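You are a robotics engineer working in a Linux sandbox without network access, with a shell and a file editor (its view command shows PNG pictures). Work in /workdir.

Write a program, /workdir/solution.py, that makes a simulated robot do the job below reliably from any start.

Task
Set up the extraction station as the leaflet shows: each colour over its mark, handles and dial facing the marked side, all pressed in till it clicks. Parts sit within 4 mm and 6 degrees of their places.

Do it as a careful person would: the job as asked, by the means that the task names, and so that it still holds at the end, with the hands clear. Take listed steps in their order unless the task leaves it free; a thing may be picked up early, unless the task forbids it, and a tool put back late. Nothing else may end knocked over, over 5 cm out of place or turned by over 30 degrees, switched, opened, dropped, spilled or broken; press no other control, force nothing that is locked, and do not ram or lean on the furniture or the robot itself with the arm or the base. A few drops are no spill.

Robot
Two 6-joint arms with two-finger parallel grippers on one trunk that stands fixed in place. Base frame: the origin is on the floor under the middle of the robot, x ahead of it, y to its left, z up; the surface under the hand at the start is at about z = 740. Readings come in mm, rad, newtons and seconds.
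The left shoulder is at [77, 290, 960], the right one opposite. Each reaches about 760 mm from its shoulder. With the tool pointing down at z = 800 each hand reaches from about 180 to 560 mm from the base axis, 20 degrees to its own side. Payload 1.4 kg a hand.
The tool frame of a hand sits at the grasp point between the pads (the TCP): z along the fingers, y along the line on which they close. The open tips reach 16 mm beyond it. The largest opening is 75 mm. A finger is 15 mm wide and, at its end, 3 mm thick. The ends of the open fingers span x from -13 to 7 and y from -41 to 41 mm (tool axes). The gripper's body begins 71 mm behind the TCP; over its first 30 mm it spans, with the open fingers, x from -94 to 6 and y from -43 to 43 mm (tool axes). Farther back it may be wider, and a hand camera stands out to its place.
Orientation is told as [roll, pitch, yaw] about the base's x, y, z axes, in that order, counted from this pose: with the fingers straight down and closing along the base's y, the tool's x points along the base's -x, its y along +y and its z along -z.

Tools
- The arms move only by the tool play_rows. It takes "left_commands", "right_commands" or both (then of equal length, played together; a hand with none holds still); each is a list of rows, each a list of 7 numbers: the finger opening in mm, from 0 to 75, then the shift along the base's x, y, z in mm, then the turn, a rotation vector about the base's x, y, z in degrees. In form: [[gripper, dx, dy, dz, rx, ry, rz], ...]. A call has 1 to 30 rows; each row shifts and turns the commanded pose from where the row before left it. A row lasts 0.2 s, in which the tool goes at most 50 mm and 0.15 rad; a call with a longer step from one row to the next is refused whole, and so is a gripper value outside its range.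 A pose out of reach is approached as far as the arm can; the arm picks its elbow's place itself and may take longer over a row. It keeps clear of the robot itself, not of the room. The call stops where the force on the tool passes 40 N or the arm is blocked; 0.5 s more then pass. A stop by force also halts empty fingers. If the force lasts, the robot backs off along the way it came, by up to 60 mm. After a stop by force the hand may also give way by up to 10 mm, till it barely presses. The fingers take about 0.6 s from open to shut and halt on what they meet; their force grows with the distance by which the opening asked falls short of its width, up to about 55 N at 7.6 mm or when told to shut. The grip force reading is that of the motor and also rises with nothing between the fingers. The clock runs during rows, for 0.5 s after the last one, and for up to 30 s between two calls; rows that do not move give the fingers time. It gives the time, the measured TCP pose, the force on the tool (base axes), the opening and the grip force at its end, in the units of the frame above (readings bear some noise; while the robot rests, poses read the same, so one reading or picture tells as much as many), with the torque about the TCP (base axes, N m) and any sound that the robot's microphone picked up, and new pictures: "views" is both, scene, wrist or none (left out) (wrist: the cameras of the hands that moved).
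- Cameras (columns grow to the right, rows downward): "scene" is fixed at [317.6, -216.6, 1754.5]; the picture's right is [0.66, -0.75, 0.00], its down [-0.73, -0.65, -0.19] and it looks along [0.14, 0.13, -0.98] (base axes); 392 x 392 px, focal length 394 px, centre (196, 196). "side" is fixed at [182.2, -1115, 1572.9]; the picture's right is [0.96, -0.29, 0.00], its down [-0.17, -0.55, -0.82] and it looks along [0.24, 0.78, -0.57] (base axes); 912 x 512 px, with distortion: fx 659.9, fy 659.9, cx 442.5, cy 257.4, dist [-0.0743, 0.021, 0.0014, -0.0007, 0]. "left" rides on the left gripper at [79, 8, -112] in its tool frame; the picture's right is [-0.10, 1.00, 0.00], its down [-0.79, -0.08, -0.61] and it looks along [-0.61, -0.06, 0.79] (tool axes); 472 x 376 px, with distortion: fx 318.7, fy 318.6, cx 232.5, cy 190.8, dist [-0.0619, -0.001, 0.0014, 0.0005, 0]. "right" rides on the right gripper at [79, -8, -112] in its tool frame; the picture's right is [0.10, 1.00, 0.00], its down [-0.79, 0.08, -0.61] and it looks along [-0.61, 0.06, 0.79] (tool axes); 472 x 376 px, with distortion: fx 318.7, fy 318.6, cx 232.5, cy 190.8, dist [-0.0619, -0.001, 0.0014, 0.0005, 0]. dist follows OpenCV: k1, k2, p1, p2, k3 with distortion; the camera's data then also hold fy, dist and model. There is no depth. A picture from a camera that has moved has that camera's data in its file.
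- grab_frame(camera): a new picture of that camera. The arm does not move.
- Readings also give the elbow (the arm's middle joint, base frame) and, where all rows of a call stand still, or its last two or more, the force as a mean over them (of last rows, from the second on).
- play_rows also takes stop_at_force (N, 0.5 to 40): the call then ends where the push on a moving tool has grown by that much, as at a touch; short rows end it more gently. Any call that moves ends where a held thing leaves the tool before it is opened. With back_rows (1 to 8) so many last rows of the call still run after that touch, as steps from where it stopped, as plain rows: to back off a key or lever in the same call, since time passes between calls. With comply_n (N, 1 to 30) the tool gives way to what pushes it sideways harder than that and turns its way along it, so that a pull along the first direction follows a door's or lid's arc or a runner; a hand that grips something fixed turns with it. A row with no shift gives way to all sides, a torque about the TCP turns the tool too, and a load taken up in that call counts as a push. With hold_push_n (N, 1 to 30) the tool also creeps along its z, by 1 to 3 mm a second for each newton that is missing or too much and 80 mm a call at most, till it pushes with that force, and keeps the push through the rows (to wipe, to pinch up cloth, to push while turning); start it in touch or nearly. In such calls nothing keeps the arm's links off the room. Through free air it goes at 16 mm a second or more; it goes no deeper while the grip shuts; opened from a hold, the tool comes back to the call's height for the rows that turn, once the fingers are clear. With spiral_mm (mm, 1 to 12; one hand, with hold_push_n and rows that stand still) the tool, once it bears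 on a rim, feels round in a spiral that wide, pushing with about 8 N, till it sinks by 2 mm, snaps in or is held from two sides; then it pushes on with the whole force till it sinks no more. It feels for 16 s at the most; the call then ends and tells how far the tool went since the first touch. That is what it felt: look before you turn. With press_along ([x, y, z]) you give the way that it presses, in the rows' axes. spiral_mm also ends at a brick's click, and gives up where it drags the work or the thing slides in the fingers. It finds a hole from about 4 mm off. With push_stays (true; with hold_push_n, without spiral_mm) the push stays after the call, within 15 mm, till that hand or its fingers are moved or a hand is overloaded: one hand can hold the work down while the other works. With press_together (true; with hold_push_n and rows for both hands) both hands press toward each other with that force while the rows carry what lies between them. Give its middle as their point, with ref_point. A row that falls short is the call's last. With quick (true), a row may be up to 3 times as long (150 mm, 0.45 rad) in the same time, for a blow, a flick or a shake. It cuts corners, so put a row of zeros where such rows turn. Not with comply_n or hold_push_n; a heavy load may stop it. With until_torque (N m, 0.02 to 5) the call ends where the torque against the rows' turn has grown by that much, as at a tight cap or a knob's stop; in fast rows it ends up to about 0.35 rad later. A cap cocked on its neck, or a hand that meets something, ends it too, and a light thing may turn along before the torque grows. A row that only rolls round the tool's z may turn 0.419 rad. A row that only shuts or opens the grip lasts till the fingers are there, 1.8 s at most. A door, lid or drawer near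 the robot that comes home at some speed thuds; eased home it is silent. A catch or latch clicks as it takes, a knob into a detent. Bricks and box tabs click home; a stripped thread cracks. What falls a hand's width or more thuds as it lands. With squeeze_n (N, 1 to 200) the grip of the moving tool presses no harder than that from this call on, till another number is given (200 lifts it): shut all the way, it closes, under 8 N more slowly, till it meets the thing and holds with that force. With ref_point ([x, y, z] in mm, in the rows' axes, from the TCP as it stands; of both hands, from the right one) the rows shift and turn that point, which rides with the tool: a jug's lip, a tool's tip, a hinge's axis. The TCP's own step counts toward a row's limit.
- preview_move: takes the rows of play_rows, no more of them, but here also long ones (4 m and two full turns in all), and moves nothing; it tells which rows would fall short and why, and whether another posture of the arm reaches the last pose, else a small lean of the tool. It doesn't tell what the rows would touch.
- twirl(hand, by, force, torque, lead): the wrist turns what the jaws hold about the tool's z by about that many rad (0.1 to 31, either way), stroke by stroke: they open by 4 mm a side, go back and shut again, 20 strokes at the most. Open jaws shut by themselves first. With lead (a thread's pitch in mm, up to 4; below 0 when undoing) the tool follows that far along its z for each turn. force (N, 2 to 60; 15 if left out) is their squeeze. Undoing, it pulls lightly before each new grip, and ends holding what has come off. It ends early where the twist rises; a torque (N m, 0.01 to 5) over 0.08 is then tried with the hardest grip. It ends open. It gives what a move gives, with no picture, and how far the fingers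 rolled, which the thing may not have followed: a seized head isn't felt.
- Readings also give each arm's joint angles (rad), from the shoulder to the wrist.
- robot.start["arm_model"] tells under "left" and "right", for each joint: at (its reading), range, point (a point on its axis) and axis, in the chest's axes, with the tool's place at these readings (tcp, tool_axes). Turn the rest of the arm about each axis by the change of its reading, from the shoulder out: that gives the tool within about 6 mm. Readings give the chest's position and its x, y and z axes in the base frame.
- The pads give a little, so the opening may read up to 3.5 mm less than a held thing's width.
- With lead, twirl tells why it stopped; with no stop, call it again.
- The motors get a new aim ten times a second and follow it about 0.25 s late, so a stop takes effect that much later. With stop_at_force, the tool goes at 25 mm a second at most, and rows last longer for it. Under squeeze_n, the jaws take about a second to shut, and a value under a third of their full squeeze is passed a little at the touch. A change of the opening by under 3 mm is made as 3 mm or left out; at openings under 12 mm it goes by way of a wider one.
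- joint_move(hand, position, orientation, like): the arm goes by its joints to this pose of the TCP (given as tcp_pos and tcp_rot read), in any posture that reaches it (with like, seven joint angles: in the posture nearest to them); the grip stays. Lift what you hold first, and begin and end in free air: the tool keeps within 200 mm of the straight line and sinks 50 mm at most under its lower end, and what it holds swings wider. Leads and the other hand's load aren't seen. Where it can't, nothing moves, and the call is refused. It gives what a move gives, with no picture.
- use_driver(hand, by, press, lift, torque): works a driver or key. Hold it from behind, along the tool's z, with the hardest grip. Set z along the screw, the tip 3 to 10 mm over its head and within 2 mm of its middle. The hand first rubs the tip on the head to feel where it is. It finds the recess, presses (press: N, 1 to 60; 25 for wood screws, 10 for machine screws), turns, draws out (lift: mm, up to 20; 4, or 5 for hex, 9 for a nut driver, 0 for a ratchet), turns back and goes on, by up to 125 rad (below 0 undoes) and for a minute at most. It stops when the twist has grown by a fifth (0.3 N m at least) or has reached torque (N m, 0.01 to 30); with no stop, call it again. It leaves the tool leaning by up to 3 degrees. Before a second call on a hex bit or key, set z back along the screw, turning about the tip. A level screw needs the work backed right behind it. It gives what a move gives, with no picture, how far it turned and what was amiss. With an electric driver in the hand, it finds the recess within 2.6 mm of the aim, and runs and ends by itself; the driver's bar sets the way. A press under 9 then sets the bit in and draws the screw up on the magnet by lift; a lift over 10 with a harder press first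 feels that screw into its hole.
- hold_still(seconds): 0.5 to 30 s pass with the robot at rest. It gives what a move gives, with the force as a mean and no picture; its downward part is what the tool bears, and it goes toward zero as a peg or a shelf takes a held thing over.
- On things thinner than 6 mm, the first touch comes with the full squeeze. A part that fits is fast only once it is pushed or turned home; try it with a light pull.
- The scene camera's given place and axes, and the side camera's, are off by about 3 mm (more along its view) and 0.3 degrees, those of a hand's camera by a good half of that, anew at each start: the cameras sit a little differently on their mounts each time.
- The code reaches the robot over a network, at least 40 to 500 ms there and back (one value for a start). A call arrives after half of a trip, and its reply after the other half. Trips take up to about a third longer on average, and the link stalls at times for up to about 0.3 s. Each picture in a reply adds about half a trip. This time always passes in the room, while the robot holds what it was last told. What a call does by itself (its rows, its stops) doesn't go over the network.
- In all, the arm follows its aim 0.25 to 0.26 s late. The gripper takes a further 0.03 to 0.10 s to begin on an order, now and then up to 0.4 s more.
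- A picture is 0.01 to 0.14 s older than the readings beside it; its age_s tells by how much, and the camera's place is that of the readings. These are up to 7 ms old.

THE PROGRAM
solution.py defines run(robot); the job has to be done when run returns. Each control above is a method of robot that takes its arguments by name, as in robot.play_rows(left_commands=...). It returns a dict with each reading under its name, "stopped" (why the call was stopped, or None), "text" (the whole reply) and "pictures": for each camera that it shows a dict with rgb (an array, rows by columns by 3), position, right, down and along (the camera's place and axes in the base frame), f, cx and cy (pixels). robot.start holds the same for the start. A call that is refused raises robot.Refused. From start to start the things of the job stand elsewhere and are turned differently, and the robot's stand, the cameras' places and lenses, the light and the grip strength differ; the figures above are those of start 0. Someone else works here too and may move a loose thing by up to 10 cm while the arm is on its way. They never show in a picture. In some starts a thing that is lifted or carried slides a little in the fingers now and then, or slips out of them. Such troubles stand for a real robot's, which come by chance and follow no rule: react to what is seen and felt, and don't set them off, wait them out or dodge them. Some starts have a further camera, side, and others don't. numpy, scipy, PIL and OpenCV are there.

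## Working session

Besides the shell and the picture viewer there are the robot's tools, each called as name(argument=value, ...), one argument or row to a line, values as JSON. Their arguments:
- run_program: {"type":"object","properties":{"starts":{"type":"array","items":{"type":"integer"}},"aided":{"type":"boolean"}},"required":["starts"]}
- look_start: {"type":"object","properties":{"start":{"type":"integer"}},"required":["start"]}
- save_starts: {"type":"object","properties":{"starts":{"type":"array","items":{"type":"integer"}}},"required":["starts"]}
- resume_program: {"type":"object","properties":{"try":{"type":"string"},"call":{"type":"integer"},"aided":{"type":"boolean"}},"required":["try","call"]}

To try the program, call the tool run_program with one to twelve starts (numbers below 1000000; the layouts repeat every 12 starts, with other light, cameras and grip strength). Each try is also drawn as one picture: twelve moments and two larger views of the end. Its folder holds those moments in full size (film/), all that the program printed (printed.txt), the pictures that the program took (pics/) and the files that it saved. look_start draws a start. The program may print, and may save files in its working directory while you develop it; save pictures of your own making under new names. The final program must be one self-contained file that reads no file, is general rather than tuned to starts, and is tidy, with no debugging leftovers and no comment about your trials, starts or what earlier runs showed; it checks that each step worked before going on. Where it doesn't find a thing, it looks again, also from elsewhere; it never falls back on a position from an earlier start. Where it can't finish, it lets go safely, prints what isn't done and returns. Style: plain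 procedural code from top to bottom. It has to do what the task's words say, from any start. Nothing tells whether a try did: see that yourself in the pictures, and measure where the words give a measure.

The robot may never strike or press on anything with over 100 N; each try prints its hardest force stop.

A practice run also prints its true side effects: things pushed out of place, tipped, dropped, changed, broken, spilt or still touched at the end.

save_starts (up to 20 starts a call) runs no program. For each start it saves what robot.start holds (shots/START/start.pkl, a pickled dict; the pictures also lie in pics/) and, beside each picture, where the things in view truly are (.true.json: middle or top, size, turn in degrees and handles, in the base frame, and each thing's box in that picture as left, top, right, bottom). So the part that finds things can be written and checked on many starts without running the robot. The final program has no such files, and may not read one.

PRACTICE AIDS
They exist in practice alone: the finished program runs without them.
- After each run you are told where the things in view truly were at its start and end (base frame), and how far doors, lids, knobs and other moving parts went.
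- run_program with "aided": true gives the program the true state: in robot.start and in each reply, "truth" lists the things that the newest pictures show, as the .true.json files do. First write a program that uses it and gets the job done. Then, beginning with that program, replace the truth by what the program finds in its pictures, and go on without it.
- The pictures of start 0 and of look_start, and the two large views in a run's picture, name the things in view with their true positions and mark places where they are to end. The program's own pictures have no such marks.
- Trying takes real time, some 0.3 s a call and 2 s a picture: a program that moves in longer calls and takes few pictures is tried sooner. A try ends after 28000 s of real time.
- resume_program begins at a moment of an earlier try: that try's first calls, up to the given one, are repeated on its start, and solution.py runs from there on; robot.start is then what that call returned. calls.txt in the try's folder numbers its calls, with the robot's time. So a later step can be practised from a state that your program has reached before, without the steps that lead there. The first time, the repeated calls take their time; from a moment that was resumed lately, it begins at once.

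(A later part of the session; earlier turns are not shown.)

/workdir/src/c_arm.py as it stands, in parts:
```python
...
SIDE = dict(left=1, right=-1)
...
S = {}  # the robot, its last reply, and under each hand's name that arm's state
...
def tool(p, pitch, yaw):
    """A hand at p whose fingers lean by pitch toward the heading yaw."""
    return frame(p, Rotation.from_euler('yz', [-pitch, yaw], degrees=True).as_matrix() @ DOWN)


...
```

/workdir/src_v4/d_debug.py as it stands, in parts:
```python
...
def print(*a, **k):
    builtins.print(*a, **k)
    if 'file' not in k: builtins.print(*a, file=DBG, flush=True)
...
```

```bash
cd /workdir; sed -n 1,380p src/e_steps.py
```

```text
# ---------------------------------------------------------------- finding things

# For the rack and the top: the height at which it sits in the tank and how deep it goes in, where
# and from where it is gripped, its width there, its weight, and the room that the fingers take up.
BODIES = dict(rack=dict(seat=6.0, depth=86, point=(0, 0, 70), yaw=90, width=59, weight=2, cover=((-40, -8, 80), (40, 30, 150))),
              top=dict(seat=80.0, depth=12, point=(0, 0, 38), yaw=180, width=26, weight=3, cover=((-24, -20, 30), (10, 20, 110))))
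LOOKOUTS = dict(right=[((330, -250, 960), 12, 0), ((450, -330, 940), 15, 0), ((420, -150, 940), 15, 0),
                       ((300, -330, 960), -12, 0), ((300, -130, 960), -12, 0)],
                left=[((340, 120, 960), 8, -10), ((430, 130, 950), 15, -10), ((330, 110, 980), 20, -65),
                      ((320, 200, 960), -10, 0), ((400, 60, 985), 20, -45)])
PARKED = dict(right=tool((300, -380, 960), 0, 0), left=tool((310, 190, 975), 15, -30))
CRUISE = BENCH + 190


def label(thing):
    if isinstance(thing, str):
        return thing
    return thing['kind'] if thing['kind'] == 'gauge' else '%s %s' % (COLOURS[thing['colour']], thing['kind'])


def model_of(name):
    """The thing's model and spots as far as it has been built up or emptied."""
    if name == 'stand':
        return stand_model(S['parts']), stand_spots(S['parts'])
    fitted = [p for p in S['parts'] if p['at'] == name]
    pieces = [(part_model(p), seat_of(p)) for p in fitted]
    spots = [(*(seat_of(p) + p['band'] * Z), p['colour'], .5) for p in fitted if p['kind'] != 'gauge']
    if name == 'tank':
        spots += ring_spots(-42, 16) + [(113, 0, 48, YELLOW, 1), (-98, 0, 32, YELLOW, .5)]
        if 'rack' in S['done']:
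            pieces.append((obstacle(rack_model), BODIES['rack']['seat'] * Z))
        if 'top' in S['done']:
            model, upper = model_of('top')
            pieces.append((model, BODIES['top']['seat'] * Z))
            spots += [(x, y, z + BODIES['top']['seat'], colour, weight / 2) for x, y, z, colour, weight in upper]
        return joined((tank_model, 0 * Z), *pieces), spots
    if S['right']['load'] == name:
        pieces.append((lambda eye: (np.zeros((0, 11)), [BODIES[name]['cover']]), 0 * Z))
    model, z = (rack_model, 42) if name == 'rack' else (top_model, 37)
    return joined((model, 0 * Z), *pieces), spots + ring_spots(0, z)


def spot(view, name, guess=None, wide=True):
    """The thing's pose in this picture, or None."""
    model, spots = model_of(name)

    def candidates():
        if guess is not None:
            yield guess
            yield aligned(view, spots, guess)
            yield from search(view, spots, guess[:3, 3], 50, guess[2, 3], 4)
            yield from (frame(view['T'][:3, :3] @ e) @ guess for e in 9 * spokes(6))
        if wide:
            yield from search(view, spots, (480, -100), 400, BENCH if guess is None else guess[2, 3], 10)

    best, most = None, .48
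    dbg_try(view, name, guess, wide)  #DBG
    for T0 in candidates():
        T, share, met = fit(view, model, T0)
        if .3 < share < .9:
            T, share, met = fit(view, model, T)
        expected = guess is not None and norm(twist(guess, T) * [1, 1, 1, 150, 150, 150]) < 20
        merit = share - .7 * norm(T[:2, 2]) - (0 if expected else .06)
        if merit > most and met > (35 if expected else 70) and T[2, 2] > .975:
            best, most = T, merit
            most_met = met  #DBG
        if most > .65:
            break
    dbg('  no', name, 'in #%d' % view['id']) if best is None else dbg_fit(view, name, best, most, most_met)  #DBG
    return best


def enter(name, T):
    """Puts a thing on the map, with all that sits in one place with it."""
    levels = dict(tank=0.0, **{body: BODIES[body]['seat'] for body in BODIES if body in S['done']})
    S['map'][name] = T
    if name in levels:
        S['map'].update({other: raised(T, level - levels[name]) for other, level in levels.items()})


def centred(part, held):
    """The part's pose in the hand, with its gripped place midway between the fingers."""
    return frame(-apply(held, part['grip'] * Z)[1] * Y) @ held


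def part_fit(view, part, starts, spread, pivot):
    """The best of the fits from these poses. The fingers hide nothing of a part that is between them."""
    view, spread = dict(view, free=np.ones_like(view['free'])), (*spread, 8 if part['kind'] in FACING else .1)
    return max((fit(view, part_model(part), T, spread, (6, 4, 2, 2), pivot) for T in starts), key=lambda f: f[2])


def follow(view, part):
    """Keeps track of how the part lies between the fingers, in which it may have slid, swung or turned."""
    tilt = .7 if part['kind'] == 'tube' else 2
    T0, spread, pivot = view['H'] @ centred(part, part['held']), (.3, .5, 3, tilt, tilt / 2), apply(inv(part['held']), 0 * Z)
    T, share, met = part_fit(view, part, [T0], spread, pivot)
    if met < .8 * part['met']:
        others = [T0 @ frame(z * Z) for z in (8, 4, -4, -8, -12)] + [T0 @ flat(0 * Z, yaw) for yaw in (-15, 15)]
        other = part_fit(view, part, others, spread, pivot)
        T, share, met = other if other[2] > 1.15 * met else (T, share, met)
    dbg_fit(view, (part['kind'], part['colour']), T, share, met)  #DBG
    dbg('   follow', six(twist(np.eye(4), inv(view['H'] @ part['held']) @ T)), width('left'), tn(part))  #DBG
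    if share > .4:
        part.update(held=inv(view['H']) @ T, met=met)


def look(hand, name):
    """Looks from where the hand is and enters the thing in the map; gives the view if it was seen."""
    view, part = snap(hand), S[hand]['load']
    if isinstance(part, dict):
        follow(view, part)
        view = covered(view, [apply(view['H'] @ part['held'], body) for body in part_bodies(part)])
    T = spot(view, name, S['map'].get(name))
    if T is None:
        return None
    if name == 'tank' and 'top' in S['done']:
        port, share, met = fit(view, port_model, T, (2, 2, .3, .1, .1, .1), (4, 3, 2, 2))
        dbg_fit(view, 'port', port, share, met)  #DBG
        T = port if share > .6 else T
    enter(name, levelled(hand, view['H'], T))
    return dict(view, found=T)


def locate(hand, name):
    """Finds the thing from where the hand is, else from one lookout after the other."""
    view = look(hand, name)
    for p, pitch, yaw in LOOKOUTS[hand]:
        if view is None:
            travel(hand, tool(p, pitch, yaw), 960)
            view = look(hand, name)
    if view is None:
        raise Trouble('the %s is nowhere to be seen' % name)
    return view


def read_colours(view):
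    """Gives the parts in the stand their colours; tells whether the picture left no doubt."""
    hues, sure = spot_maps(view), True
    for kind in ('tube', 'stopcock', 'cartridge'):
        row, seen = [p for p in S['parts'] if p['kind'] == kind], []
        for part in row:
            centre = apply(view['found'], part['place'] + part['band'] * Z)
            front = centre + part['r'] * unit((view['T'][:3, 3] - centre) * [1, 1, 0])
            u, v = project(view, front + np.outer(np.linspace(-2, 3, 6), Z)).T
            seen.append([map_coordinates(hues[colour], [v, u], order=1).mean() for colour in range(3)])
        ranked = sorted((np.array(seen)[range(3), order].sum(), order) for order in permutations(range(3)))
        dbg(kind, ranked[-2:])  #DBG
        sure &= ranked[-1][0] - ranked[-2][0] > .7
        for part, colour in zip(row, ranked[-1][1]):
            part['colour'] = colour
    return sure


def survey():
    for hand in SIDE:
        jump(hand, tool(*LOOKOUTS[hand][0]))
    for p, pitch, yaw in LOOKOUTS['left']:
        travel('left', tool(p, pitch, yaw))
        S['parts'] = full_stock()
        view = look('left', 'stand')
        if view is not None and read_colours(view):
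            break
    else:
        S['parts'] = []
        raise Trouble('the parts in the stand cannot be made out')
    for name in ('rack', 'tank', 'top'):
        locate('right', name)


def watch():
    """Puts the left hand where it sees the whole tank from its marked side, and looks."""
    tank = S['map']['tank']
    yaw = np.clip(heading(tank) % -360 + 85, -85, -40)
    if not S['left']['load']:
        S['left']['opening'] = 75
    travel('left', tool(apply(flat((*tank[:2, 3], BENCH + 235), yaw), -210 * X), 34, yaw), 960)
    return locate('left', 'tank')


# ---------------------------------------------------------------- taking hold and letting go

def before_top(T):
    """T, moved out over the tank's marked side if it is where the cartridges stand in the way."""
    x, y, _ = apply(inv(S['map']['tank']), T[:3, 3])
    return frame(S['map']['tank'][:3, 1] * (-70 - y)) @ T if abs(x) < 150 and -70 < y < 60 else T


def travel(hand, T, height=0.0, pace=35):
    """Goes to T, up first and down last, no lower on the way than the lower end or this height."""
    here = pose(hand)
    top = max(height, min(here[2, 3], T[2, 3]))
    ends = [within_reach(hand, raised(end, top - end[2, 3])) if end[2, 3] < top else end for end in (here, T)]
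    if hand == 'left' and 'top' in S['done'] and norm(twist(here, T)[:2]) > 30:
        ends[1:1] = [before_top(end) for end in ends]
    stops = [here, *ends, T]
    move(hand, *[(b, pace) for a, b in zip(stops, stops[1:]) if norm(twist(a, b) * [1, 1, 1, 99, 99, 99]) > .01])


def grasp_pose(hand, point, yaw, pitches, stops):
    """How to hold the hand, in a thing's frame, to take it at point and bring it to all these poses.

    A nearly stretched arm is inexact, so a lean that leaves the elbow well bent comes first."""
    for bend in (.85, 0):
        for G in (tool(point, pitch, yaw) for pitch in pitches):
            if all(reached and q[2] > bend for q, _, reached in (solve(hand, T @ G) for T in stops)):
                return G
    return None


def approach(hand, name, choose, opening, clear, back=0, within=12):
    """Brings the open fingers to the grasp that choose gives, looking anew till the thing is where it was thought."""
    if S[hand]['load']:
        raise Trouble('the %s hand is not free' % hand)
    height = CRUISE if hand == 'left' else 900
    for _ in range(6):
        G = choose(S['map'][name])
        if G is None:
            raise Trouble('the %s is out of reach' % name)
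        hover = frame(Z * clear + back * unit(G[:3, 0] * [1, 1, 0])) @ G
        S[hand]['opening'] = opening
        travel(hand, S['map'][name] @ hover, height)
        locate(hand, name)
        off = twist(pose(hand), S['map'][name] @ hover)
        dbg('approach', name, 'pitch', np.degrees(np.arccos(-G[2, 2])), 'off', six(off))  #DBG
        if norm(off * [1, 1, .5, 100, 100, 100]) < within:
            goal = S['map'][name] @ G
            settle(hand, raised(goal, clear - 18), 3, 2)
            move(hand, (goal, 8))
            dbg('  at grasp', twist(pose(hand), goal)[:3])  #DBG
            return G
        height = 0 if norm(off[:3]) < 25 else 900
    raise Trouble('the hand does not get over the %s' % name)


def take_hold(hand, thing, size):
    """Shuts the fingers; if they meet something of the right width, that is the hand's load from now on."""
    opening = S[hand]['opening']
    grip(hand, 0)
    dbg('grip', label(thing), width(hand), tn(thing))  #DBG
    if not size - 4.5 < width(hand) < size + 3:
        let_go(hand, opening, 55)
        raise Trouble('the fingers missed the %s' % label(thing))
    S[hand]['load'] = thing


def let_go(hand, opening, lift):
    """Takes all force off the hand, opens it and draws it straight up."""
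    here = pose(hand)
    S[hand].update(lag=S[hand]['lag'] / 2, load=None)
    play(hand, bearing(hand, here, 0 * Z))
    grip(hand, opening)
    move(hand, (raised(here, min(lift, 25)), 8), (raised(here, lift), 20))


# ---------------------------------------------------------------- tank, rack and top

WORKPLACES = [flat((405, y, BENCH), -158) for y in (-90, -75, -105, -60, -120)]
WAYSIDE = [flat((x, y, BENCH), yaw) for x in (450, 500, 550, 590) for yaw in (-135, -110, -85) for y in (-90, -120, -150)]
FOOTPRINTS = dict(tank=[((-85, -43), (85, 43)), ((-108, -12), (125, 12))], rack=[((-77, -34), (77, 34))],
                  top=[((-85, -43), (85, 43))], stand=[((-66, -88), (66, 88))])


def room(name, T):
    """The gap between the thing, if it stood at T, and the nearest other thing."""
    points = apply(T, [(x, y, 0) for low, high in FOOTPRINTS[name]
                       for x in np.linspace(low[0], high[0], 12) for y in np.linspace(low[1], high[1], 4)])
    gaps = []
    for other in set(FOOTPRINTS) - {name, *S['done']}:
        local = apply(inv(S['map'][other]), points)[:, :2]
        gaps += [norm(local - np.clip(local, *box), axis=1).min() for box in FOOTPRINTS[other]]
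    return min(gaps)


def tank_route(start, goal):
    """The tank's pose half way, and its lift: low if there is room to pass between the other things."""
    def gap(via):
        return min(room('tank', twisted(via, k * twist(via, end))) for end in (start, goal) for k in np.linspace(0, .9, 7))

    middle = twisted(start, twist(start, goal) / 2)
    via = max((frame((x, y, 0)) @ middle for x in (0, 40) for y in (0, -20, 20)), key=lambda T: min(gap(T), 25))
    return (via, 30) if gap(via) > 15 else (middle, 105)


def tank_is_handy():
    offsets = [twist(S['map']['tank'], place) for place in WORKPLACES]
    return any(norm(off[:2]) < 35 and abs(off[5]) < .2 for off in offsets)


def tank_stops(start, goal):
    """The poses through which the tank is carried."""
    goal = raised(goal, start[2, 3] - BENCH)
    via, lift = tank_route(start, goal)
    return [start, raised(start, lift), raised(via, lift), raised(goal, lift), goal]


def tank_grasp(T, goal):
    """A grasp with which the tank gets all the way, else one with which it can at least be lifted."""
    choices = (grasp_pose('right', (81, 0, 80), 90, range(10, 65, 5), [raised(T, 45), *stops]) for stops in (tank_stops(T, goal), [T]))
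    return next((G for G in choices if G is not None), None)


def carry_tank():
    """Carries the tank by its end wall to the roomiest workplace, or as far toward it as one grasp goes."""
    goal = max(WORKPLACES, key=lambda T: min(room('tank', T), 30))
    G = approach('right', 'tank', lambda T: tank_grasp(T, goal), 30, 45, 50)
    tank = S['map']['tank']
    routes = (tank_stops(tank, place) for place in [goal] + [T for T in WAYSIDE if room('tank', T) > 15])
    stops = next((stops for stops in routes if all(solve('right', T @ G)[2] for T in stops)), None)
    if stops is None:
        raise Trouble('there is no way for the tank')
    take_hold('right', 'tank', 6)
    here = pose('right')
    S['right']['held'] = inv(here) @ tank
    _, lifted, via, over, end = [T @ inv(tank) @ here for T in stops]
    dbg('tank goal', stops[-1][:2, 3], heading(stops[-1]), 'lift', lifted[2, 3] - here[2, 3])  #DBG
    play('right', bearing('right', here, (8 if 'rack' in S['done'] else 6) * Z, apply(S['right']['held'], (8, 0, 40))))
    move('right', (raised(here, 20), 8), (lifted, 15), (via, 20), (over, 20))
    set_down(end)


def place_tank():
    """Sees to it that the tank stands where both hands reach it; gives the left hand's view of it there."""
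    for _ in range(5):
        if tank_is_handy():
            view = watch()
            if tank_is_handy():
                return view
        travel('left', PARKED['left'], 960)
        carry_tank()
        if tank_is_handy():
            travel('right', PARKED['right'] if 'rack' in S['done'] else tool(*LOOKOUTS['right'][0]), 900)
    raise Trouble('the tank does not come within reach of both hands')


def set_down(end):
    """The right hand stands its load on the bench, which it reaches at the pose end."""
    name = S['right']['load']
    move('right', (raised(end, 20), 10), (end, 5))
    play('right', bearing('right', pose('right'), -2 * Z))
    T = pose('right') @ S['right']['held']
    enter(name, flat(T[:3, 3], heading(T)))
    let_go('right', 30 if name == 'tank' else 75, 60)
    dbg('set down', name, tn(name))  #DBG


def put_down():
    """Frees the right hand: its load goes to a clear place on the bench."""
    name, held = S['right']['load'], S['right']['held']
    level, T = S['map'][name][2, 3], pose('right') @ held
    if name == 'tank':
        places = [flat((*T[:2, 3], level), heading(T))] + [raised(place, level - BENCH) for place in WORKPLACES + WAYSIDE]
    else:
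        level = min(level, BENCH + 5)
        places = [flat((x, y, level), -95) for x, y in ((440, -370), (480, -330), (340, -370), (470, -260))]
    end = max(places, key=lambda place: (solve('right', place @ inv(held))[2], min(room(name, place), 15))) @ inv(held)
    if norm(twist(pose('right'), end)[:2]) > 15:
        travel('right', raised(end, 110), pose('right')[2, 3], 20)
    set_down(end)


def body_grasp(name, T):
    spec = BODIES[name]
    over = raised(S['map']['tank'], spec['seat'] + spec['depth'] + 25)
    return grasp_pose('right', spec['point'], spec['yaw'], range(0, 35, 10) if name == 'rack' else (0, 10), [T, raised(T, 110), over])


def draw_near():
    """Hooks the open fingers behind the top's bar and slides it to where the hand can take it from above."""
    G = approach('right', 'top', lambda T: grasp_pose('right', (0, 22, 36), 90, range(10, 65, 5), [T, raised(T, 40)]), 75, 40, 20)
    goal = flat((485, -335, S['map']['top'][2, 3]), -110)
    S['right'].update(force=np.array([-2, 0, -1.5]), lever=16 * Z)
    move('right', (goal @ G, 10))
    dbg('drawn', tn('top'), six(twist(pose('right'), goal @ G)))  #DBG
    S['right']['force'] = 0 * Z
    move('right', (frame((8, 0, 10)) @ goal @ G, 8), (frame((8, 0, 50)) @ goal @ G, 15), (frame((-60, 0, 110)) @ goal @ G, 25))
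    S['map']['top'] = goal
    locate('right', 'top')
```

```bash
cd /workdir; sed -n 380,720p src/e_steps.py; cat build.py; cat summ.py
```

```text
def take_body(name):
    """Lifts the rack or the top."""
    spec = BODIES[name]
    for _ in range(3):
        if name == 'top' and body_grasp(name, frame(15 * X) @ S['map'][name]) is None:
            draw_near()
    G = approach('right', name, lambda T: body_grasp(name, T), min(spec['width'] + 24, 75), 45)
    take_hold('right', name, spec['width'])
    here = pose('right')
    S['right'].update(force=spec['weight'] * Z, lever=apply(inv(G), 20 * Z), held=inv(G))
    move('right', (raised(here, 20), 8), (raised(here, 110 if here[2, 3] < CRUISE - 90 else 50), 20))


def seen_in_tank(name, height):
    """The body's pose in the tank's frame, as the left hand sees the two together."""
    view = look('left', 'tank') or watch()
    if not tank_is_handy():
        raise Trouble('the tank has been moved')
    T = spot(view, name, view['found'] @ frame(height * Z), False)
    if T is None:
        raise Trouble('the %s cannot be made out at the tank' % name)
    dbg('rel', (inv(view['found']) @ T)[:3, 3], rpy(inv(view['found']) @ T), tn(name), tn('tank'))  #DBG
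    return inv(view['found']) @ T


def is_seated(name, seen):
    """The camera looks down across the tank, so an error of distance shows as lower and farther back."""
    off = twist(frame(BODIES[name]['seat'] * Z), seen)
    return abs(off[2] + .6 * off[1]) < 4 and norm(off[:2]) < 6 and norm(off[3:]) < .06


def wiggle(hand, T, radius):
    """Circles about T, so that what rests on a rim finds its way in."""
    move(hand, *[(frame(radius * min(k / 8, 1) * turn(k * np.pi / 4 * Z) @ X) @ T, 7) for k in range(1, 17)], (T, 7))


def lower_body(name):
    """The right hand lowers the rack or the top into the tank, guided by the left hand's camera."""
    spec, arm = BODIES[name], S['right']
    tank, gap = S['map']['tank'], spec['depth'] + 18
    over = raised(tank, spec['seat'] + gap + 15) @ inv(arm['held'])
    travel('right', over, over[2, 3], 25)
    for shift in (1.2, 3, -.8, 4.5, 1.2, -2.5):
        seat = frame((0, shift, spec['seat']))
        for _ in range(4):
            view = snap('right')
            T, share, met = fit(view, model_of(name)[0], view['H'] @ arm['held'], (6, 6, 6, 5, 5, 5), pivot=spec['point'])
            dbg_fit(view, name, T, share, met)  #DBG
            if share > .6:
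                dbg('held', six(twist(arm['held'], inv(view['H']) @ T)))  #DBG
                arm['held'] = inv(view['H']) @ T
            settle('right', raised(tank @ seat @ inv(arm['held']), gap), tries=2)
            seen = seen_in_tank(name, spec['seat'] + gap)
            tank = levelled('right', pose('right'), pose('right') @ arm['held'] @ inv(seen))
            gap = spec['depth'] + 8
            if norm(twist(raised(seat, gap), seen) * [1, 1, .2, 60, 60, 80]) < 2.5:
                break
        end = tank @ seat @ inv(arm['held'])
        hover, entry = raised(end, gap), raised(end, max(spec['depth'] - 16, 0))
        move('right', *run_up('right', hover), (entry, 6))
        dbg('entry', six(twist(entry, pose('right'))), tn(name))  #DBG
        if name == 'top' or pose('right')[2, 3] > entry[2, 3] + 6:
            arm['force'] = -Z
            wiggle('right', entry, 6)
        if pose('right')[2, 3] < entry[2, 3] + 8:
            move('right', (end, 7))
            play('right', bearing('right', pose('right'), -5 * Z))
            dbg('down', six(twist(end, pose('right'))))  #DBG
            if is_seated(name, seen_in_tank(name, spec['seat'] + pose('right')[2, 3] - end[2, 3])):
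                return
        arm['force'] = spec['weight'] * Z
        move('right', (raised(pose('right'), hover[2, 3] + 5 - pose('right')[2, 3]), 8))
    raise Trouble('the %s does not go into the tank' % name)


def fit_body(name):
    view = place_tank()
    T = spot(view, name, raised(view['found'], BODIES[name]['seat']), False)
    if T is None or not is_seated(name, inv(view['found']) @ T):
        take_body(name)
        lower_body(name)
        S['map'][name] = pose('right') @ S['right']['held']
        let_go('right', min(BODIES[name]['width'] + 24, 75), 80)
        travel('right', PARKED['right'])
        if not is_seated(name, seen_in_tank(name, BODIES[name]['seat'])):
            raise Trouble('the %s sits askew' % name)
    S['done'].append(name)
    enter('tank', S['map']['tank'])


# ---------------------------------------------------------------- tubes, stopcocks, cartridges and gauge

PUSHES = (5, 10, 13, 16, 19, 22)  # N


def place_in(part, host):
    return frame(part['place'] if host == 'stand' else seat_of(part))


def seated_hand(part, host):
    return S['map'][host] @ place_in(part, host) @ inv(part['held'])


def part_grasp(part, T):
    """The grasp on the part, in the frame of the stand or the host in which it sits and whose pose is T."""
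    home, seat = T @ place_in(part, part['at']), S['map'][part['host']] @ place_in(part, part['host'])
    stops = [seat, raised(seat, max(CRUISE - part['grip'] - seat[2, 3], 45))]
    if part['at'] == 'stand':
        stops += [home, raised(home, 100 - part['foot'])]
    G = grasp_pose('left', part['grip'] * Z, 90, range(15, 50, 5), stops)
    return None if G is None else place_in(part, part['at']) @ G


def take_part(part):
    """Grips the part where it sits and notes how it lies in the hand."""
    source, place = part['at'], place_in(part, part['at'])
    opening = 2 * part['r'] + 22 if source == 'stand' else part['leave']
    G = approach('left', source, lambda T: part_grasp(part, T), opening, 45, 0, 6)
    take_hold('left', part, 2 * part['r'])
    view = snap('left')
    seen = spot(view, source, S['map'][source], False)
    T0 = (view['H'] @ inv(G) if seen is None else seen) @ place
    T0 = view['H'] @ centred(part, inv(view['H']) @ T0)
    spread = (1.5 if part['kind'] == 'tube' else .3, .6, .7 if source == 'stand' else 4, .7, 3)
    T, share, met = part_fit(view, part, [T0 @ flat(0 * Z, yaw) for yaw in turns(part)], spread, part['grip'] * Z)
    dbg_fit(view, (part['kind'], part['colour']), T, share, met)  #DBG
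    part.update(held=inv(view['H']) @ (T if share > .5 else T0), met=met, at='hand')
    middle = apply(part['held'], part['grip'] * Z)[1]
    dbg('  held', six(twist(inv(place) @ G, inv(part['held']))), 'middle', middle, S['left']['middle'])  #DBG
    S['left']['middle'] += .7 * middle
    part['held'] = frame(-.7 * middle * Y) @ part['held']


def press(part, goal, forces):
    """Pushes harder step by step, till the part snaps in or slides in the fingers."""
    lever = apply(part['held'], part['grip'] * Z)
    for force in forces:
        short = pose('left')[2, 3] - goal[2, 3]
        if S['snapped'] or short < -7:
            break
        T = raised(goal, min(short, 3))
        rows = bearing('left', T, -force * Z, lever)
        if force > 16:
            rows += bearing('left', T, -force * Z) * 3 + bearing('left', T, -13 * Z)
        play('left', rows)
        dbg('  push', force, six(twist(goal, pose('left'))), tn(part), tn('tank') if part['kind'] == 'gauge' else '', S['reply']['left_ft_force'])  #DBG


def come_near(part, host, gap):
    """Brings the held part to a little over its place, by way of a look from on high."""
    for _ in range(3):
        over = seated_hand(part, host)
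        travel('left', before_top(raised(over, max(CRUISE - over[2, 3], 15))), CRUISE, 30)
        if look('left', host):
            break
        locate('left', host)
    if host == 'rack' and not tank_is_handy():
        raise Trouble('the tank has been moved')
    aside = S['map'][host][:3, 0] * (25 if host == 'tank' else 0)
    travel('left', frame(aside + (gap + 8) * Z) @ seated_hand(part, host), pose('left')[2, 3], 20)


def line_up(part, host, gap):
    """Looks and corrects till the held part hovers over its place."""
    lost = 0
    for _ in range(8):
        expected = seated_hand(part, host)
        if not look('left', host) or norm(twist(expected, seated_hand(part, host))[:2]) > 20:
            dbg('  LOST SIGHT')  #DBG
            lost += 1
            if lost > 2:
                break
            come_near(part, host, gap)
            continue
        hover = raised(seated_hand(part, host), gap)
        dbg('  hover off', six(twist(pose('left'), hover)))  #DBG
        if norm(twist(pose('left'), hover) * [1, 1, .4, 50, 50, 30]) < 4.5:
            return
        settle('left', hover, tries=1)
    raise Trouble('the hand does not get over the %s' % host)


def faced(part, host, goal):
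    """Turns the part in its hole to face the marks, which it won't do once it has snapped; gives the goal so turned."""
    if not look('left', host):
        return goal
    here, foot = pose('left'), (pose('left') @ part['held'])[:3, 3]
    yaw = twist(here, seated_hand(part, host))[5]
    dbg('  faced', np.degrees(yaw), tn(part), tn(host))  #DBG
    if abs(yaw) < .035:
        return goal
    swing = frame(foot) @ flat(0 * Z, np.degrees(yaw)) @ frame(-foot)
    move('left', (swing @ here, 3))
    return swing @ goal


def insert(part, host):
    """Sets the held part into its place at the station, or back into the stand.

    Where it lands beside the hole, it is lifted and tried again, a little farther out each time."""
    gap = (26 - part['foot'] if host == 'stand' else part['depth']) + 7
    clicks, presses = host in ('top', 'tank'), 0
    come_near(part, host, gap)
    for k in range(20):
        line_up(part, host, gap)
        goal = frame(.55 * np.sqrt(max(k - 1, 0)) * turn(2.4 * k * Z) @ X) @ seated_hand(part, host)
        entry, S['snapped'] = raised(goal, gap - 15), False
        settle('left', raised(goal, gap - 4), 1.2)
        move('left', (entry, 4))
        off = twist(entry, pose('left'))
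        dbg('  entry', k, six(off), tn(part))  #DBG
        if off[2] < 5 or off[2] < part['proud'] and norm(off[:2]) < 2.2:
            if gap > 15:
                move('left', (goal, 6))
            elif clicks and part['kind'] in FACING:
                goal = faced(part, host, goal)
            press(part, goal, PUSHES if clicks else (3, 6))
            if S['snapped'] if clicks else abs(pose('left')[2, 3] - goal[2, 3]) < 4:
                part['at'] = host
                let_go('left', part['leave'], 45)
                return
            presses += 1
        dbg('  MISSED', label(part))  #DBG
        play('left', bearing('left', pose('left'), 0 * Z))
        move('left', (raised(goal, gap + 3), 6))
        if presses > 2:
            break
    raise Trouble('it does not go home')


def misfit(view, part, host):
    """How far the part is from its place in the host, in mm and degrees; None if the view doesn't show it there."""
    if view is None:
        return None
    T0 = view['found'] @ place_in(part, host)
    starts = [T0 @ flat(z * Z, yaw) for z in (0, 7) for yaw in turns(part)]
    T, share, met = part_fit(view, part, starts, (1, 1, 4, 1, 1), 0 * Z)
    dbg_fit(view, (part['kind'], part['colour']), T, share, met)  #DBG
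    dbg('  sits', label(part), six(twist(T0, T)), share, tn(part), tn(host))  #DBG
    return (norm(twist(T0, T)[:3]), np.degrees(norm(twist(T0, T)[3:]))) if share > .4 else None


def inspect(part, host):
    """Takes the empty hand to another view of the part's place in the host."""
    T = S['map'][host] @ place_in(part, host) @ tool((20, -20, part['grip'] + 75), 25, 90)
    travel('left', within_reach('left', T), CRUISE)
    return misfit(locate('left', host), part, host)


def sits(error):
    return error is not None and error[0] < 4 and error[1] < 6


def fit_part(part):
    host = part['host']
    if host == 'rack' and not tank_is_handy():
        place_tank()
    if part['at'] == 'hand' and not S['left']['load']:
        part['at'] = next((place for place in ('stand', host) if inspect(part, place)), 'hand')
        if part['at'] == 'hand':
            raise Trouble('it has fallen')
    if part['at'] == 'stand':
        take_part(part)
        here = pose('left')
        move('left', (raised(here, 30 - part['foot']), 6), (raised(here, 100 - part['foot']), 20))
    elif part['at'] == host:
        take_part(part)
        goal, S['snapped'] = seated_hand(part, host), False
        press(part, goal, (3, 6) if host == 'rack' else PUSHES[:5])
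        part['at'] = host
        let_go('left', part['leave'], 45)
    if part['at'] == 'hand':
        insert(part, host)
    if not sits(misfit(look('left', host), part, host)) and not sits(inspect(part, host)):
        raise Trouble('it does not sit right')


# ---------------------------------------------------------------- the job

def back_off():
    """Draws the hands straight up and puts back what they hold."""
    for hand in SIDE:
        here = pose(hand)
        if S[hand]['load'] != 'tank' and here[2, 3] < CRUISE + 25:
            S[hand]['force'] = np.maximum(S[hand]['force'], 0) * Z
            move(hand, (within_reach(hand, raised(here, max(CRUISE - here[2, 3], 30))), 10))
    if S['right']['load']:
        put_down()
    travel('right', PARKED['right'], 900)
    if S['left']['load']:
        insert(S['left']['load'], 'stand')


def carry_out(step, *arguments):
    """Tries a step up to four times; tells whether it worked."""
    for _ in range(4):
        try:
            step(*arguments)
            return True
        except Trouble as trouble:
            print('Trouble%s: %s.' % (''.join(' with the ' + label(thing) for thing in arguments), trouble))
        try:
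            back_off()
        except Trouble as trouble:
            print('Trouble in backing off: %s.' % trouble)
    return False


def withdraw():
    """Lets go of what the left hand may still hold, low over a clear place, and parks both hands."""
    if S['right']['load']:
        put_down()
    part = S['left']['load']
    if part:
        places = [flat((x, y, BENCH + 4), -110) for x in range(360, 580, 30) for y in range(-60, 160, 30)]
        place = max(places, key=lambda T: (solve('left', T @ inv(part['held']))[2], room('rack', T)))
        travel('left', place @ inv(part['held']), CRUISE, 20)
        let_go('left', 60, 90)
    for hand in SIDE:
        travel(hand, PARKED[hand], 960 if hand == 'left' else 900)


def run(robot):
    wake(robot)
    if 'mark' not in S or not S['parts']: S.update(map={}, parts=[], done=[])  #DBG
    S.update(map={}, parts=[], done=[])  #FINAL
    if not S['parts'] and not carry_out(survey):
        print('Not done: nothing is set up.')
        return
    steps = []
    for kind in ('rack', 'tube', 'top', 'stopcock', 'cartridge', 'gauge'):
        steps += [kind] if kind in BODIES else sorted((p for p in S['parts'] if p['kind'] == kind), key=lambda p: -p['colour'])
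    while steps and dbg_skip(steps[0]): steps.pop(0)  #DBG
    while steps and carry_out(fit_body if isinstance(steps[0], str) else fit_part, steps[0]):
        dbg_mark(label(steps[0]).replace(' ', '_'))  #DBG
        steps.pop(0)
    carry_out(withdraw)
    print('Not done: %s.' % ', '.join(map(label, steps)) if steps else 'The station is set up.')
import sys,re
# build.py main_file [final]
final=len(sys.argv)>2 and sys.argv[2]=='final'
fs=['src/a_vision.py','src/b_models.py','src/c_arm.py']+([] if final else ['src/d_debug.py'])+['src/'+f for f in sys.argv[1].split(',')]
t=''.join(open(f).read() for f in fs)
if not final: t=''.join(l for l in t.splitlines(True) if not l.rstrip().endswith('#FINAL'))
t=t.replace('  #FINAL','')
if final: t=''.join(l for l in t.splitlines(True) if not l.rstrip().endswith('#DBG'))
else: t+='''

_run = run
def run(robot):
    try: _run(robot)
    finally: dbg_save()
'''
if len(sys.argv)>2 and not final:
    import base64
    t=t.replace('STATE = None','STATE = %r'%base64.b64encode(open(sys.argv[2],'rb').read()))
open('solution.py','w').write(t);compile(t,'solution.py','exec');print(len(t.splitlines()),'lines')
import sys,re,glob
import numpy as np
for d in sys.argv[1:]:
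  for f in sorted(glob.glob('runs/%s*/dbg.txt'%d) or glob.glob('runs/%s*/printed.txt'%d)):
    print('=====',f)
    for l in open(f):
        l=l.rstrip()
        if 'follow' in l:
            v=np.array(re.search(r'follow \[(.*?)\]',l).group(1).split(),float)
            if np.abs(v[:3]).max()>.8 or np.abs(v[3:]).max()>1.2: print(l[:200])
        elif re.search(r'\] held \[',l):
            v=np.array(re.search(r'held \[(.*?)\]',l).group(1).split(),float)
            if np.abs(v[:3]).max()>4 or np.abs(v[3:]).max()>2: print(l[:200])
        elif 'sits' in l and 'Trouble' not in l:
            v=np.array(re.search(r'\[([^\[\]]*)\] (0\.\d+|1\.00)',l).group(1).split(),float); sh=float(re.search(r'\] (0\.\d+|1\.00)',l).group(1))
            if np.abs(v[:3]).max()>2 or np.abs(v[3:]).max()>2.5 or sh<.55: print(l[:200])
        elif re.search(r'Trouble|NOT SEEN|MISSED|SLIP| no \w+ in|Not done|set up|tank goal|set down|drawn|Error|Traceback|=====|rel |fallen|lying|found',l) or ' ! ' in l and "['heard: snap']" not in l: print(l[:200])
```

```bash
cd /workdir; cat lib.py | head -40; grep -n "def solve" -A22 src_v4/c_arm.py; cat an12.py
```

```text
import sys,time,json,pickle,glob
dbg_resume=lambda r:False
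dbg_try=dbg=dbg_fit=lambda *a:None
for _f in ['a_vision','b_models','c_arm','e_steps']: exec(compile(open(f'/workdir/src/{_f}.py').read(),_f,'exec'))
from PIL import Image
np.set_printoptions(precision=1,suppress=True,linewidth=220)
class _R: start=pickle.load(open('/workdir/shots/0/start.pkl','rb'))
wake(_R)
def runlog(n):
    n=str(n).split('s')
    d=sorted(glob.glob(f'/workdir/runs/{int(n[0]):03d}_*'+('start'+n[1] if len(n)>1 else '')))[0]
    return pickle.load(open(d+'/log.pkl','rb'))
def getview(V):
    p=dict(V['picture']);p['rgb']=cv2.imdecode(p['rgb'],1)
    return covered(dict(make_view(p),T=V['T'],H=V['H']),gripper_bodies(V['H'],V['width']),5)
def draw(v,items,s=3,crop=True,margin=15,mask=False):
    im=v['rgb'].copy()
    if mask: im[v['free']==0,2]|=64
    im=cv2.resize(im,None,fx=s,fy=s,interpolation=cv2.INTER_CUBIC);al=[]
    for model,T in items:
        p,uv,n,w=find_edges(v,model,T,2)
        m=project(v,apply(T,p));al.append(m)
        for a,b,nn,ww in zip(m,uv,n,w):
            ok=ww>0.3 and abs((a-b)@nn)<1
            cv2.circle(im,tuple(np.round(((a+.5)*s-.5)*16).astype(int)),20,(0,255,0) if ok else (255,0,255),-1,cv2.LINE_AA,4)
    al=np.vstack(al) if al else []
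    if crop and len(al):
        lo=np.maximum(al.min(0)-margin,0).astype(int)*s;hi=(al.max(0)+margin).astype(int)*s
        im=im[lo[1]:hi[1],lo[0]:hi[0]]
    return np.ascontiguousarray(im[::-1,::-1])
def sheet(ims,out='v/a.png',W=1900):
    Sh=np.zeros((8000,W,3),np.uint8);x=y=h=0
    for im in ims:
        im=im[:,:W]
        if x+im.shape[1]>W:x=0;y+=h;h=0
        Sh[y:y+im.shape[0],x:x+im.shape[1]]=im;x+=im.shape[1]+4;h=max(h,im.shape[0]+4)
    Image.fromarray(Sh[:y+h]).save(out)
63:def solve(hand, T, q=None):
64-    """Joint angles and Jacobian for a pose, and whether the arm gets there with room to spare."""
65-    low, high = np.array(S[hand]['model']['range'])[JOINTS].T
66-    q, scale = angles(hand) if q is None else q, np.array([1, 1, 1, 200, 200, 200])
67-    for _ in range(40):
68-        at, J = chain(hand, q)
69-        e, A = twist(at, as_read(hand, T)) * scale, J * scale[:, None]
70-        if norm(e) < .02:
71-            break
72-        step = np.linalg.solve(A.T @ A + 30 * np.eye(6), A.T @ e)
73-        q = np.clip(q + step * min(1, .3 / np.abs(step).max()), low, high)
74-    return q, J, norm(e) < 1 and np.all(q > low + [.05, .05, .5, .05, .05, .05]) and np.all(q < high - .05)
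75-
76-
77-def within_reach(hand, T):
78-    """T, drawn toward the shoulder as far as it takes for the arm to get there."""
79-    inward = unit((apply(S['chest'], S[hand]['model']['point'][0]) - T[:3, 3]) * [1, 1, 0])
80-    return next((near for near in (frame(k * inward) @ T for k in range(0, 120, 10)) if solve(hand, near)[2]), T)
81-
82-
83-def call(name, **arguments):
84-    try:
85-        S['reply'] = getattr(S['robot'], name)(**arguments)
from lib import *
L,V=runlog(sys.argv[1])
for i in map(int,sys.argv[3:]):
    l=L[i-1];r=l['reply'];h=sys.argv[2]
    print(i,l['name'],r[h+'_tcp_pos'],np.degrees(r[h+'_tcp_rot']),r[h+'_joint angles'],'aim',l['state'][h]['aim'][:3,3], 'other',r['right_tcp_pos' if h=='left' else 'left_tcp_pos'])
    a=l['args'].get(h+'_commands')
    if a: print('    rows',len(a),np.array(a[0]),np.array(a[-1]))
print(S['left']['model']['range'])
```

```bash
cd /workdir; cat > an25.py <<'EOF'
from lib import *
new=solve
src=open('src_v4/c_arm.py').read()
a=src.index('def solve');b=src.index('def within_reach')
exec(src[a:b].replace('def solve','def old'))
rng=np.random.default_rng(0)
print(S['left']['model']['range'])
n=dis=0
for hand in SIDE:
  for _ in range(600):
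    p=[rng.uniform(250,680),rng.uniform(-350,250),rng.uniform(780,1000)]
    T=tool(p,rng.uniform(0,55),rng.uniform(-100,100))
    q1,_,r1=old(hand,T);q2,_,r2=new(hand,T)
    n+=r1
    if r1!=r2 or r1 and np.abs(q1-q2).max()>.01:
        dis+=1;print(hand,np.round(p),r1,r2,np.round(q1,2).tolist(),np.round(q2,2).tolist())
print(n,dis)
EOF
OMP_NUM_THREADS=1 python3 an25.py; grep -n "Trouble\|!" runs/028_start34/dbg.txt | grep -v snap | head
```

```text
[[-2.58309, 3.01942], [-1.53589, 2.05949], [0.0, 0.0], [0.03491, 3.05433], [-1.53589, 1.53589], [0.03491, 3.10669], [-2.05949, 2.05949]]
right [ 612. -101.  920.] False True [0.42, 1.06, 0.53, 1.01, 1.97, 0.59] [0.42, 1.06, 0.53, 1.01, 1.97, 0.59]
534 1
148:[103 234s]    ! None ['right hand out of reach, approached as far as the arm can: row 7 (row 7: joint 4 at its end (1 is at the shoulder); short by 19.0 mm and 0.0 rad)']
149:Trouble with the top: the right hand fell short.
```

```bash
cd /workdir; OMP_NUM_THREADS=1 python3 an12.py 028s34 right 2>&1 | tail -3;  OMP_NUM_THREADS=1 python3 an12.py 28s34 right 100 101 102 103 104; sed -n 135,160p runs/028_start34/dbg.txt | cut -c1-220
```

```text
[[-2.58309, 3.01942], [-1.53589, 2.05949], [0.0, 0.0], [0.03491, 3.05433], [-1.53589, 1.53589], [0.03491, 3.10669], [-2.05949, 2.05949]]
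100 play_rows [399.7, -91.0, 865.0] [-1.1  6.6 21.6] [0.534, 0.86, 0.0, 1.086, 1.314, 1.571, 0.155] aim [402.1 -87.8 849.9] other [336.8, 119.0, 975.5]
    rows 2 [ 0.   2.1  0.8 -5.3  0.1 -0.2 -0.1] [ 0.   2.1  0.8 -5.3  0.1 -0.2 -0.1]
101 play_rows [399.5, -91.3, 865.4] [-1.   6.7 21.6] [0.534, 0.859, 0.0, 1.086, 1.314, 1.569, 0.155] aim [399.7 -89.4 862. ] other [336.7, 119.0, 975.5]
    rows 2 [ 0.  -1.2 -0.8  6.1  0.1  0.3 -0. ] [ 0.  -1.2 -0.8  6.1  0.1  0.3 -0. ]
102 play_rows [400.7, -91.0, 865.0] [-0.9  6.4 21.8] [0.532, 0.859, 0.0, 1.086, 1.309, 1.571, 0.152] aim [399.7 -89.4 862. ] other [336.7, 119.1, 975.5]
    rows 2 [50.  0.  0.  0.  0.  0.  0.] [50.  0.  0.  0.  0.  0.  0.]
103 play_rows [398.8, -91.9, 915.4] [-1.1  7.6 21.5] [0.532, 0.866, 0.0, 0.88, 1.531, 1.569, 0.155] aim [399.4 -89.2 938.5] other [336.7, 119.2, 975.5]
    rows 7 [50.   2.5  1.3 12.9  0.5 -0.6 -0.1] [50.  -0.1  0.  18.   0.   0.  -0. ]
104 hold_still [398.8, -91.9, 915.4] [-1.1  7.6 21.5] [0.532, 0.866, 0.0, 0.88, 1.531, 1.569, 0.155] aim [398.8 -91.9 915.4] other [336.7, 119.2, 975.5]
[[-2.58309, 3.01942], [-1.53589, 2.05949], [0.0, 0.0], [0.03491, 3.05433], [-1.53589, 1.53589], [0.03491, 3.10669], [-2.05949, 2.05949]]
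[95 215s]   see #35 top [394.8 -71.1 843.7] rpy [  -1.6    1.  -160.2] 0.69 152
[95 215s] rel [ -4.3  -7.4 106.8] [-2.7  0.5 -1.5] [([392.0, -76.0, 865.0], -161.0, 2)] [([384.0, -89.0, 786.0], -160.0, 0)]
[95 215s]   see #36 top [395.  -80.1 847.3] rpy [  -2.7    0.6 -159.2] 0.97 97
[95 215s] held [-0.1  0.  -0.  -0.  -0.2  0. ]
[96 219s] settle right [ 0.2  0.8 -1.3  0.2  0.  -0.1] bias [ 0.4  0.9 -4.   0.2  0.   0.2]
[96 219s]   see #37 tank [391.6 -77.7 732.5] rpy [  -0.6   -0.1 -158.8] 0.79 157
[96 219s]   see #37 top [391.9 -78.3 834.1] rpy [   0.3   -0.2 -158.7] 0.85 185
[96 219s] rel [  0.1  -0.3 101.7] [ 0.8 -0.1  0.1] [([391.0, -85.0, 860.0], -159.0, 1)] [([384.0, -89.0, 786.0], -160.0, 0)]
[97 223s] entry [ 0.5  1.   0.7  0.2 -0.1  0.1] [([392.0, -86.0, 839.0], -159.0, 0)]
[100 229s] down [ 2.   1.  -0.   0.3 -0.2 -0.4]
[100 229s]   see #38 tank [392.8 -79.  735.8] rpy [   0.7    0.3 -158.6] 0.77 155
[100 229s]   see #38 top [394.  -79.9 815.4] rpy [  -0.     0.  -158.9] 0.84 186
[100 229s] rel [-1.2  2.2 79.5] [-0.7 -0.3 -0.3] [([393.0, -87.0, 839.0], -159.0, 0)] [([384.0, -89.0, 786.0], -160.0, 0)]
[103 234s]    ! None ['right hand out of reach, approached as far as the arm can: row 7 (row 7: joint 4 at its end (1 is at the shoulder); short by 19.0 mm and 0.0 rad)']
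Trouble with the top: the right hand fell short.
[108 240s]   see #39 tank [390.1 -77.6 731.6] rpy [  -1.2   -0.4 -159. ] 0.71 144
[108 240s]   see #39 top [392.5 -79.6 812.1] rpy [  -0.4   -0.6 -159. ] 0.82 250
[108 240s] ===== top calls so far 148
[109 244s]   see #40 stand [519.6  94.9 740.3] rpy [  0.2   0.3 -86.7] 0.94 442
[109 244s] approach stand pitch 20.00 off [-3.6 -0.2 -0.7  0.4 -0.1 -0.6]
[110 247s] settle left [-1.3 -0.2 -0.9  0.2 -0.3  0.1] bias [ 3.  -0.2  2.1  0.  -0.3 -0.1]
[111 248s]   at grasp [ 1.1 -0.7 -1.6]
[112 250s] grip blue stopcock 12.90 [([449.0, 92.0, 776.0], -88.0, 0)]
[112 250s]   see #41 stand [517.5  93.4 740.2] rpy [ -0.2  -0.1 -88.3] 0.79 206
[112 250s]   see #41 ('stopcock', 2) [451.8  90.6 758. ] rpy [ -0.1  -0.2 -88.5] 0.82 49
[112 250s]   held [-0.1  0.3  0.2  0.3  0.3  1.8] middle -0.06 -0.24
```

```bash
cd /workdir; python3 build.py e_steps.py; cp -r src src_v5
```

```text
1459 lines
```

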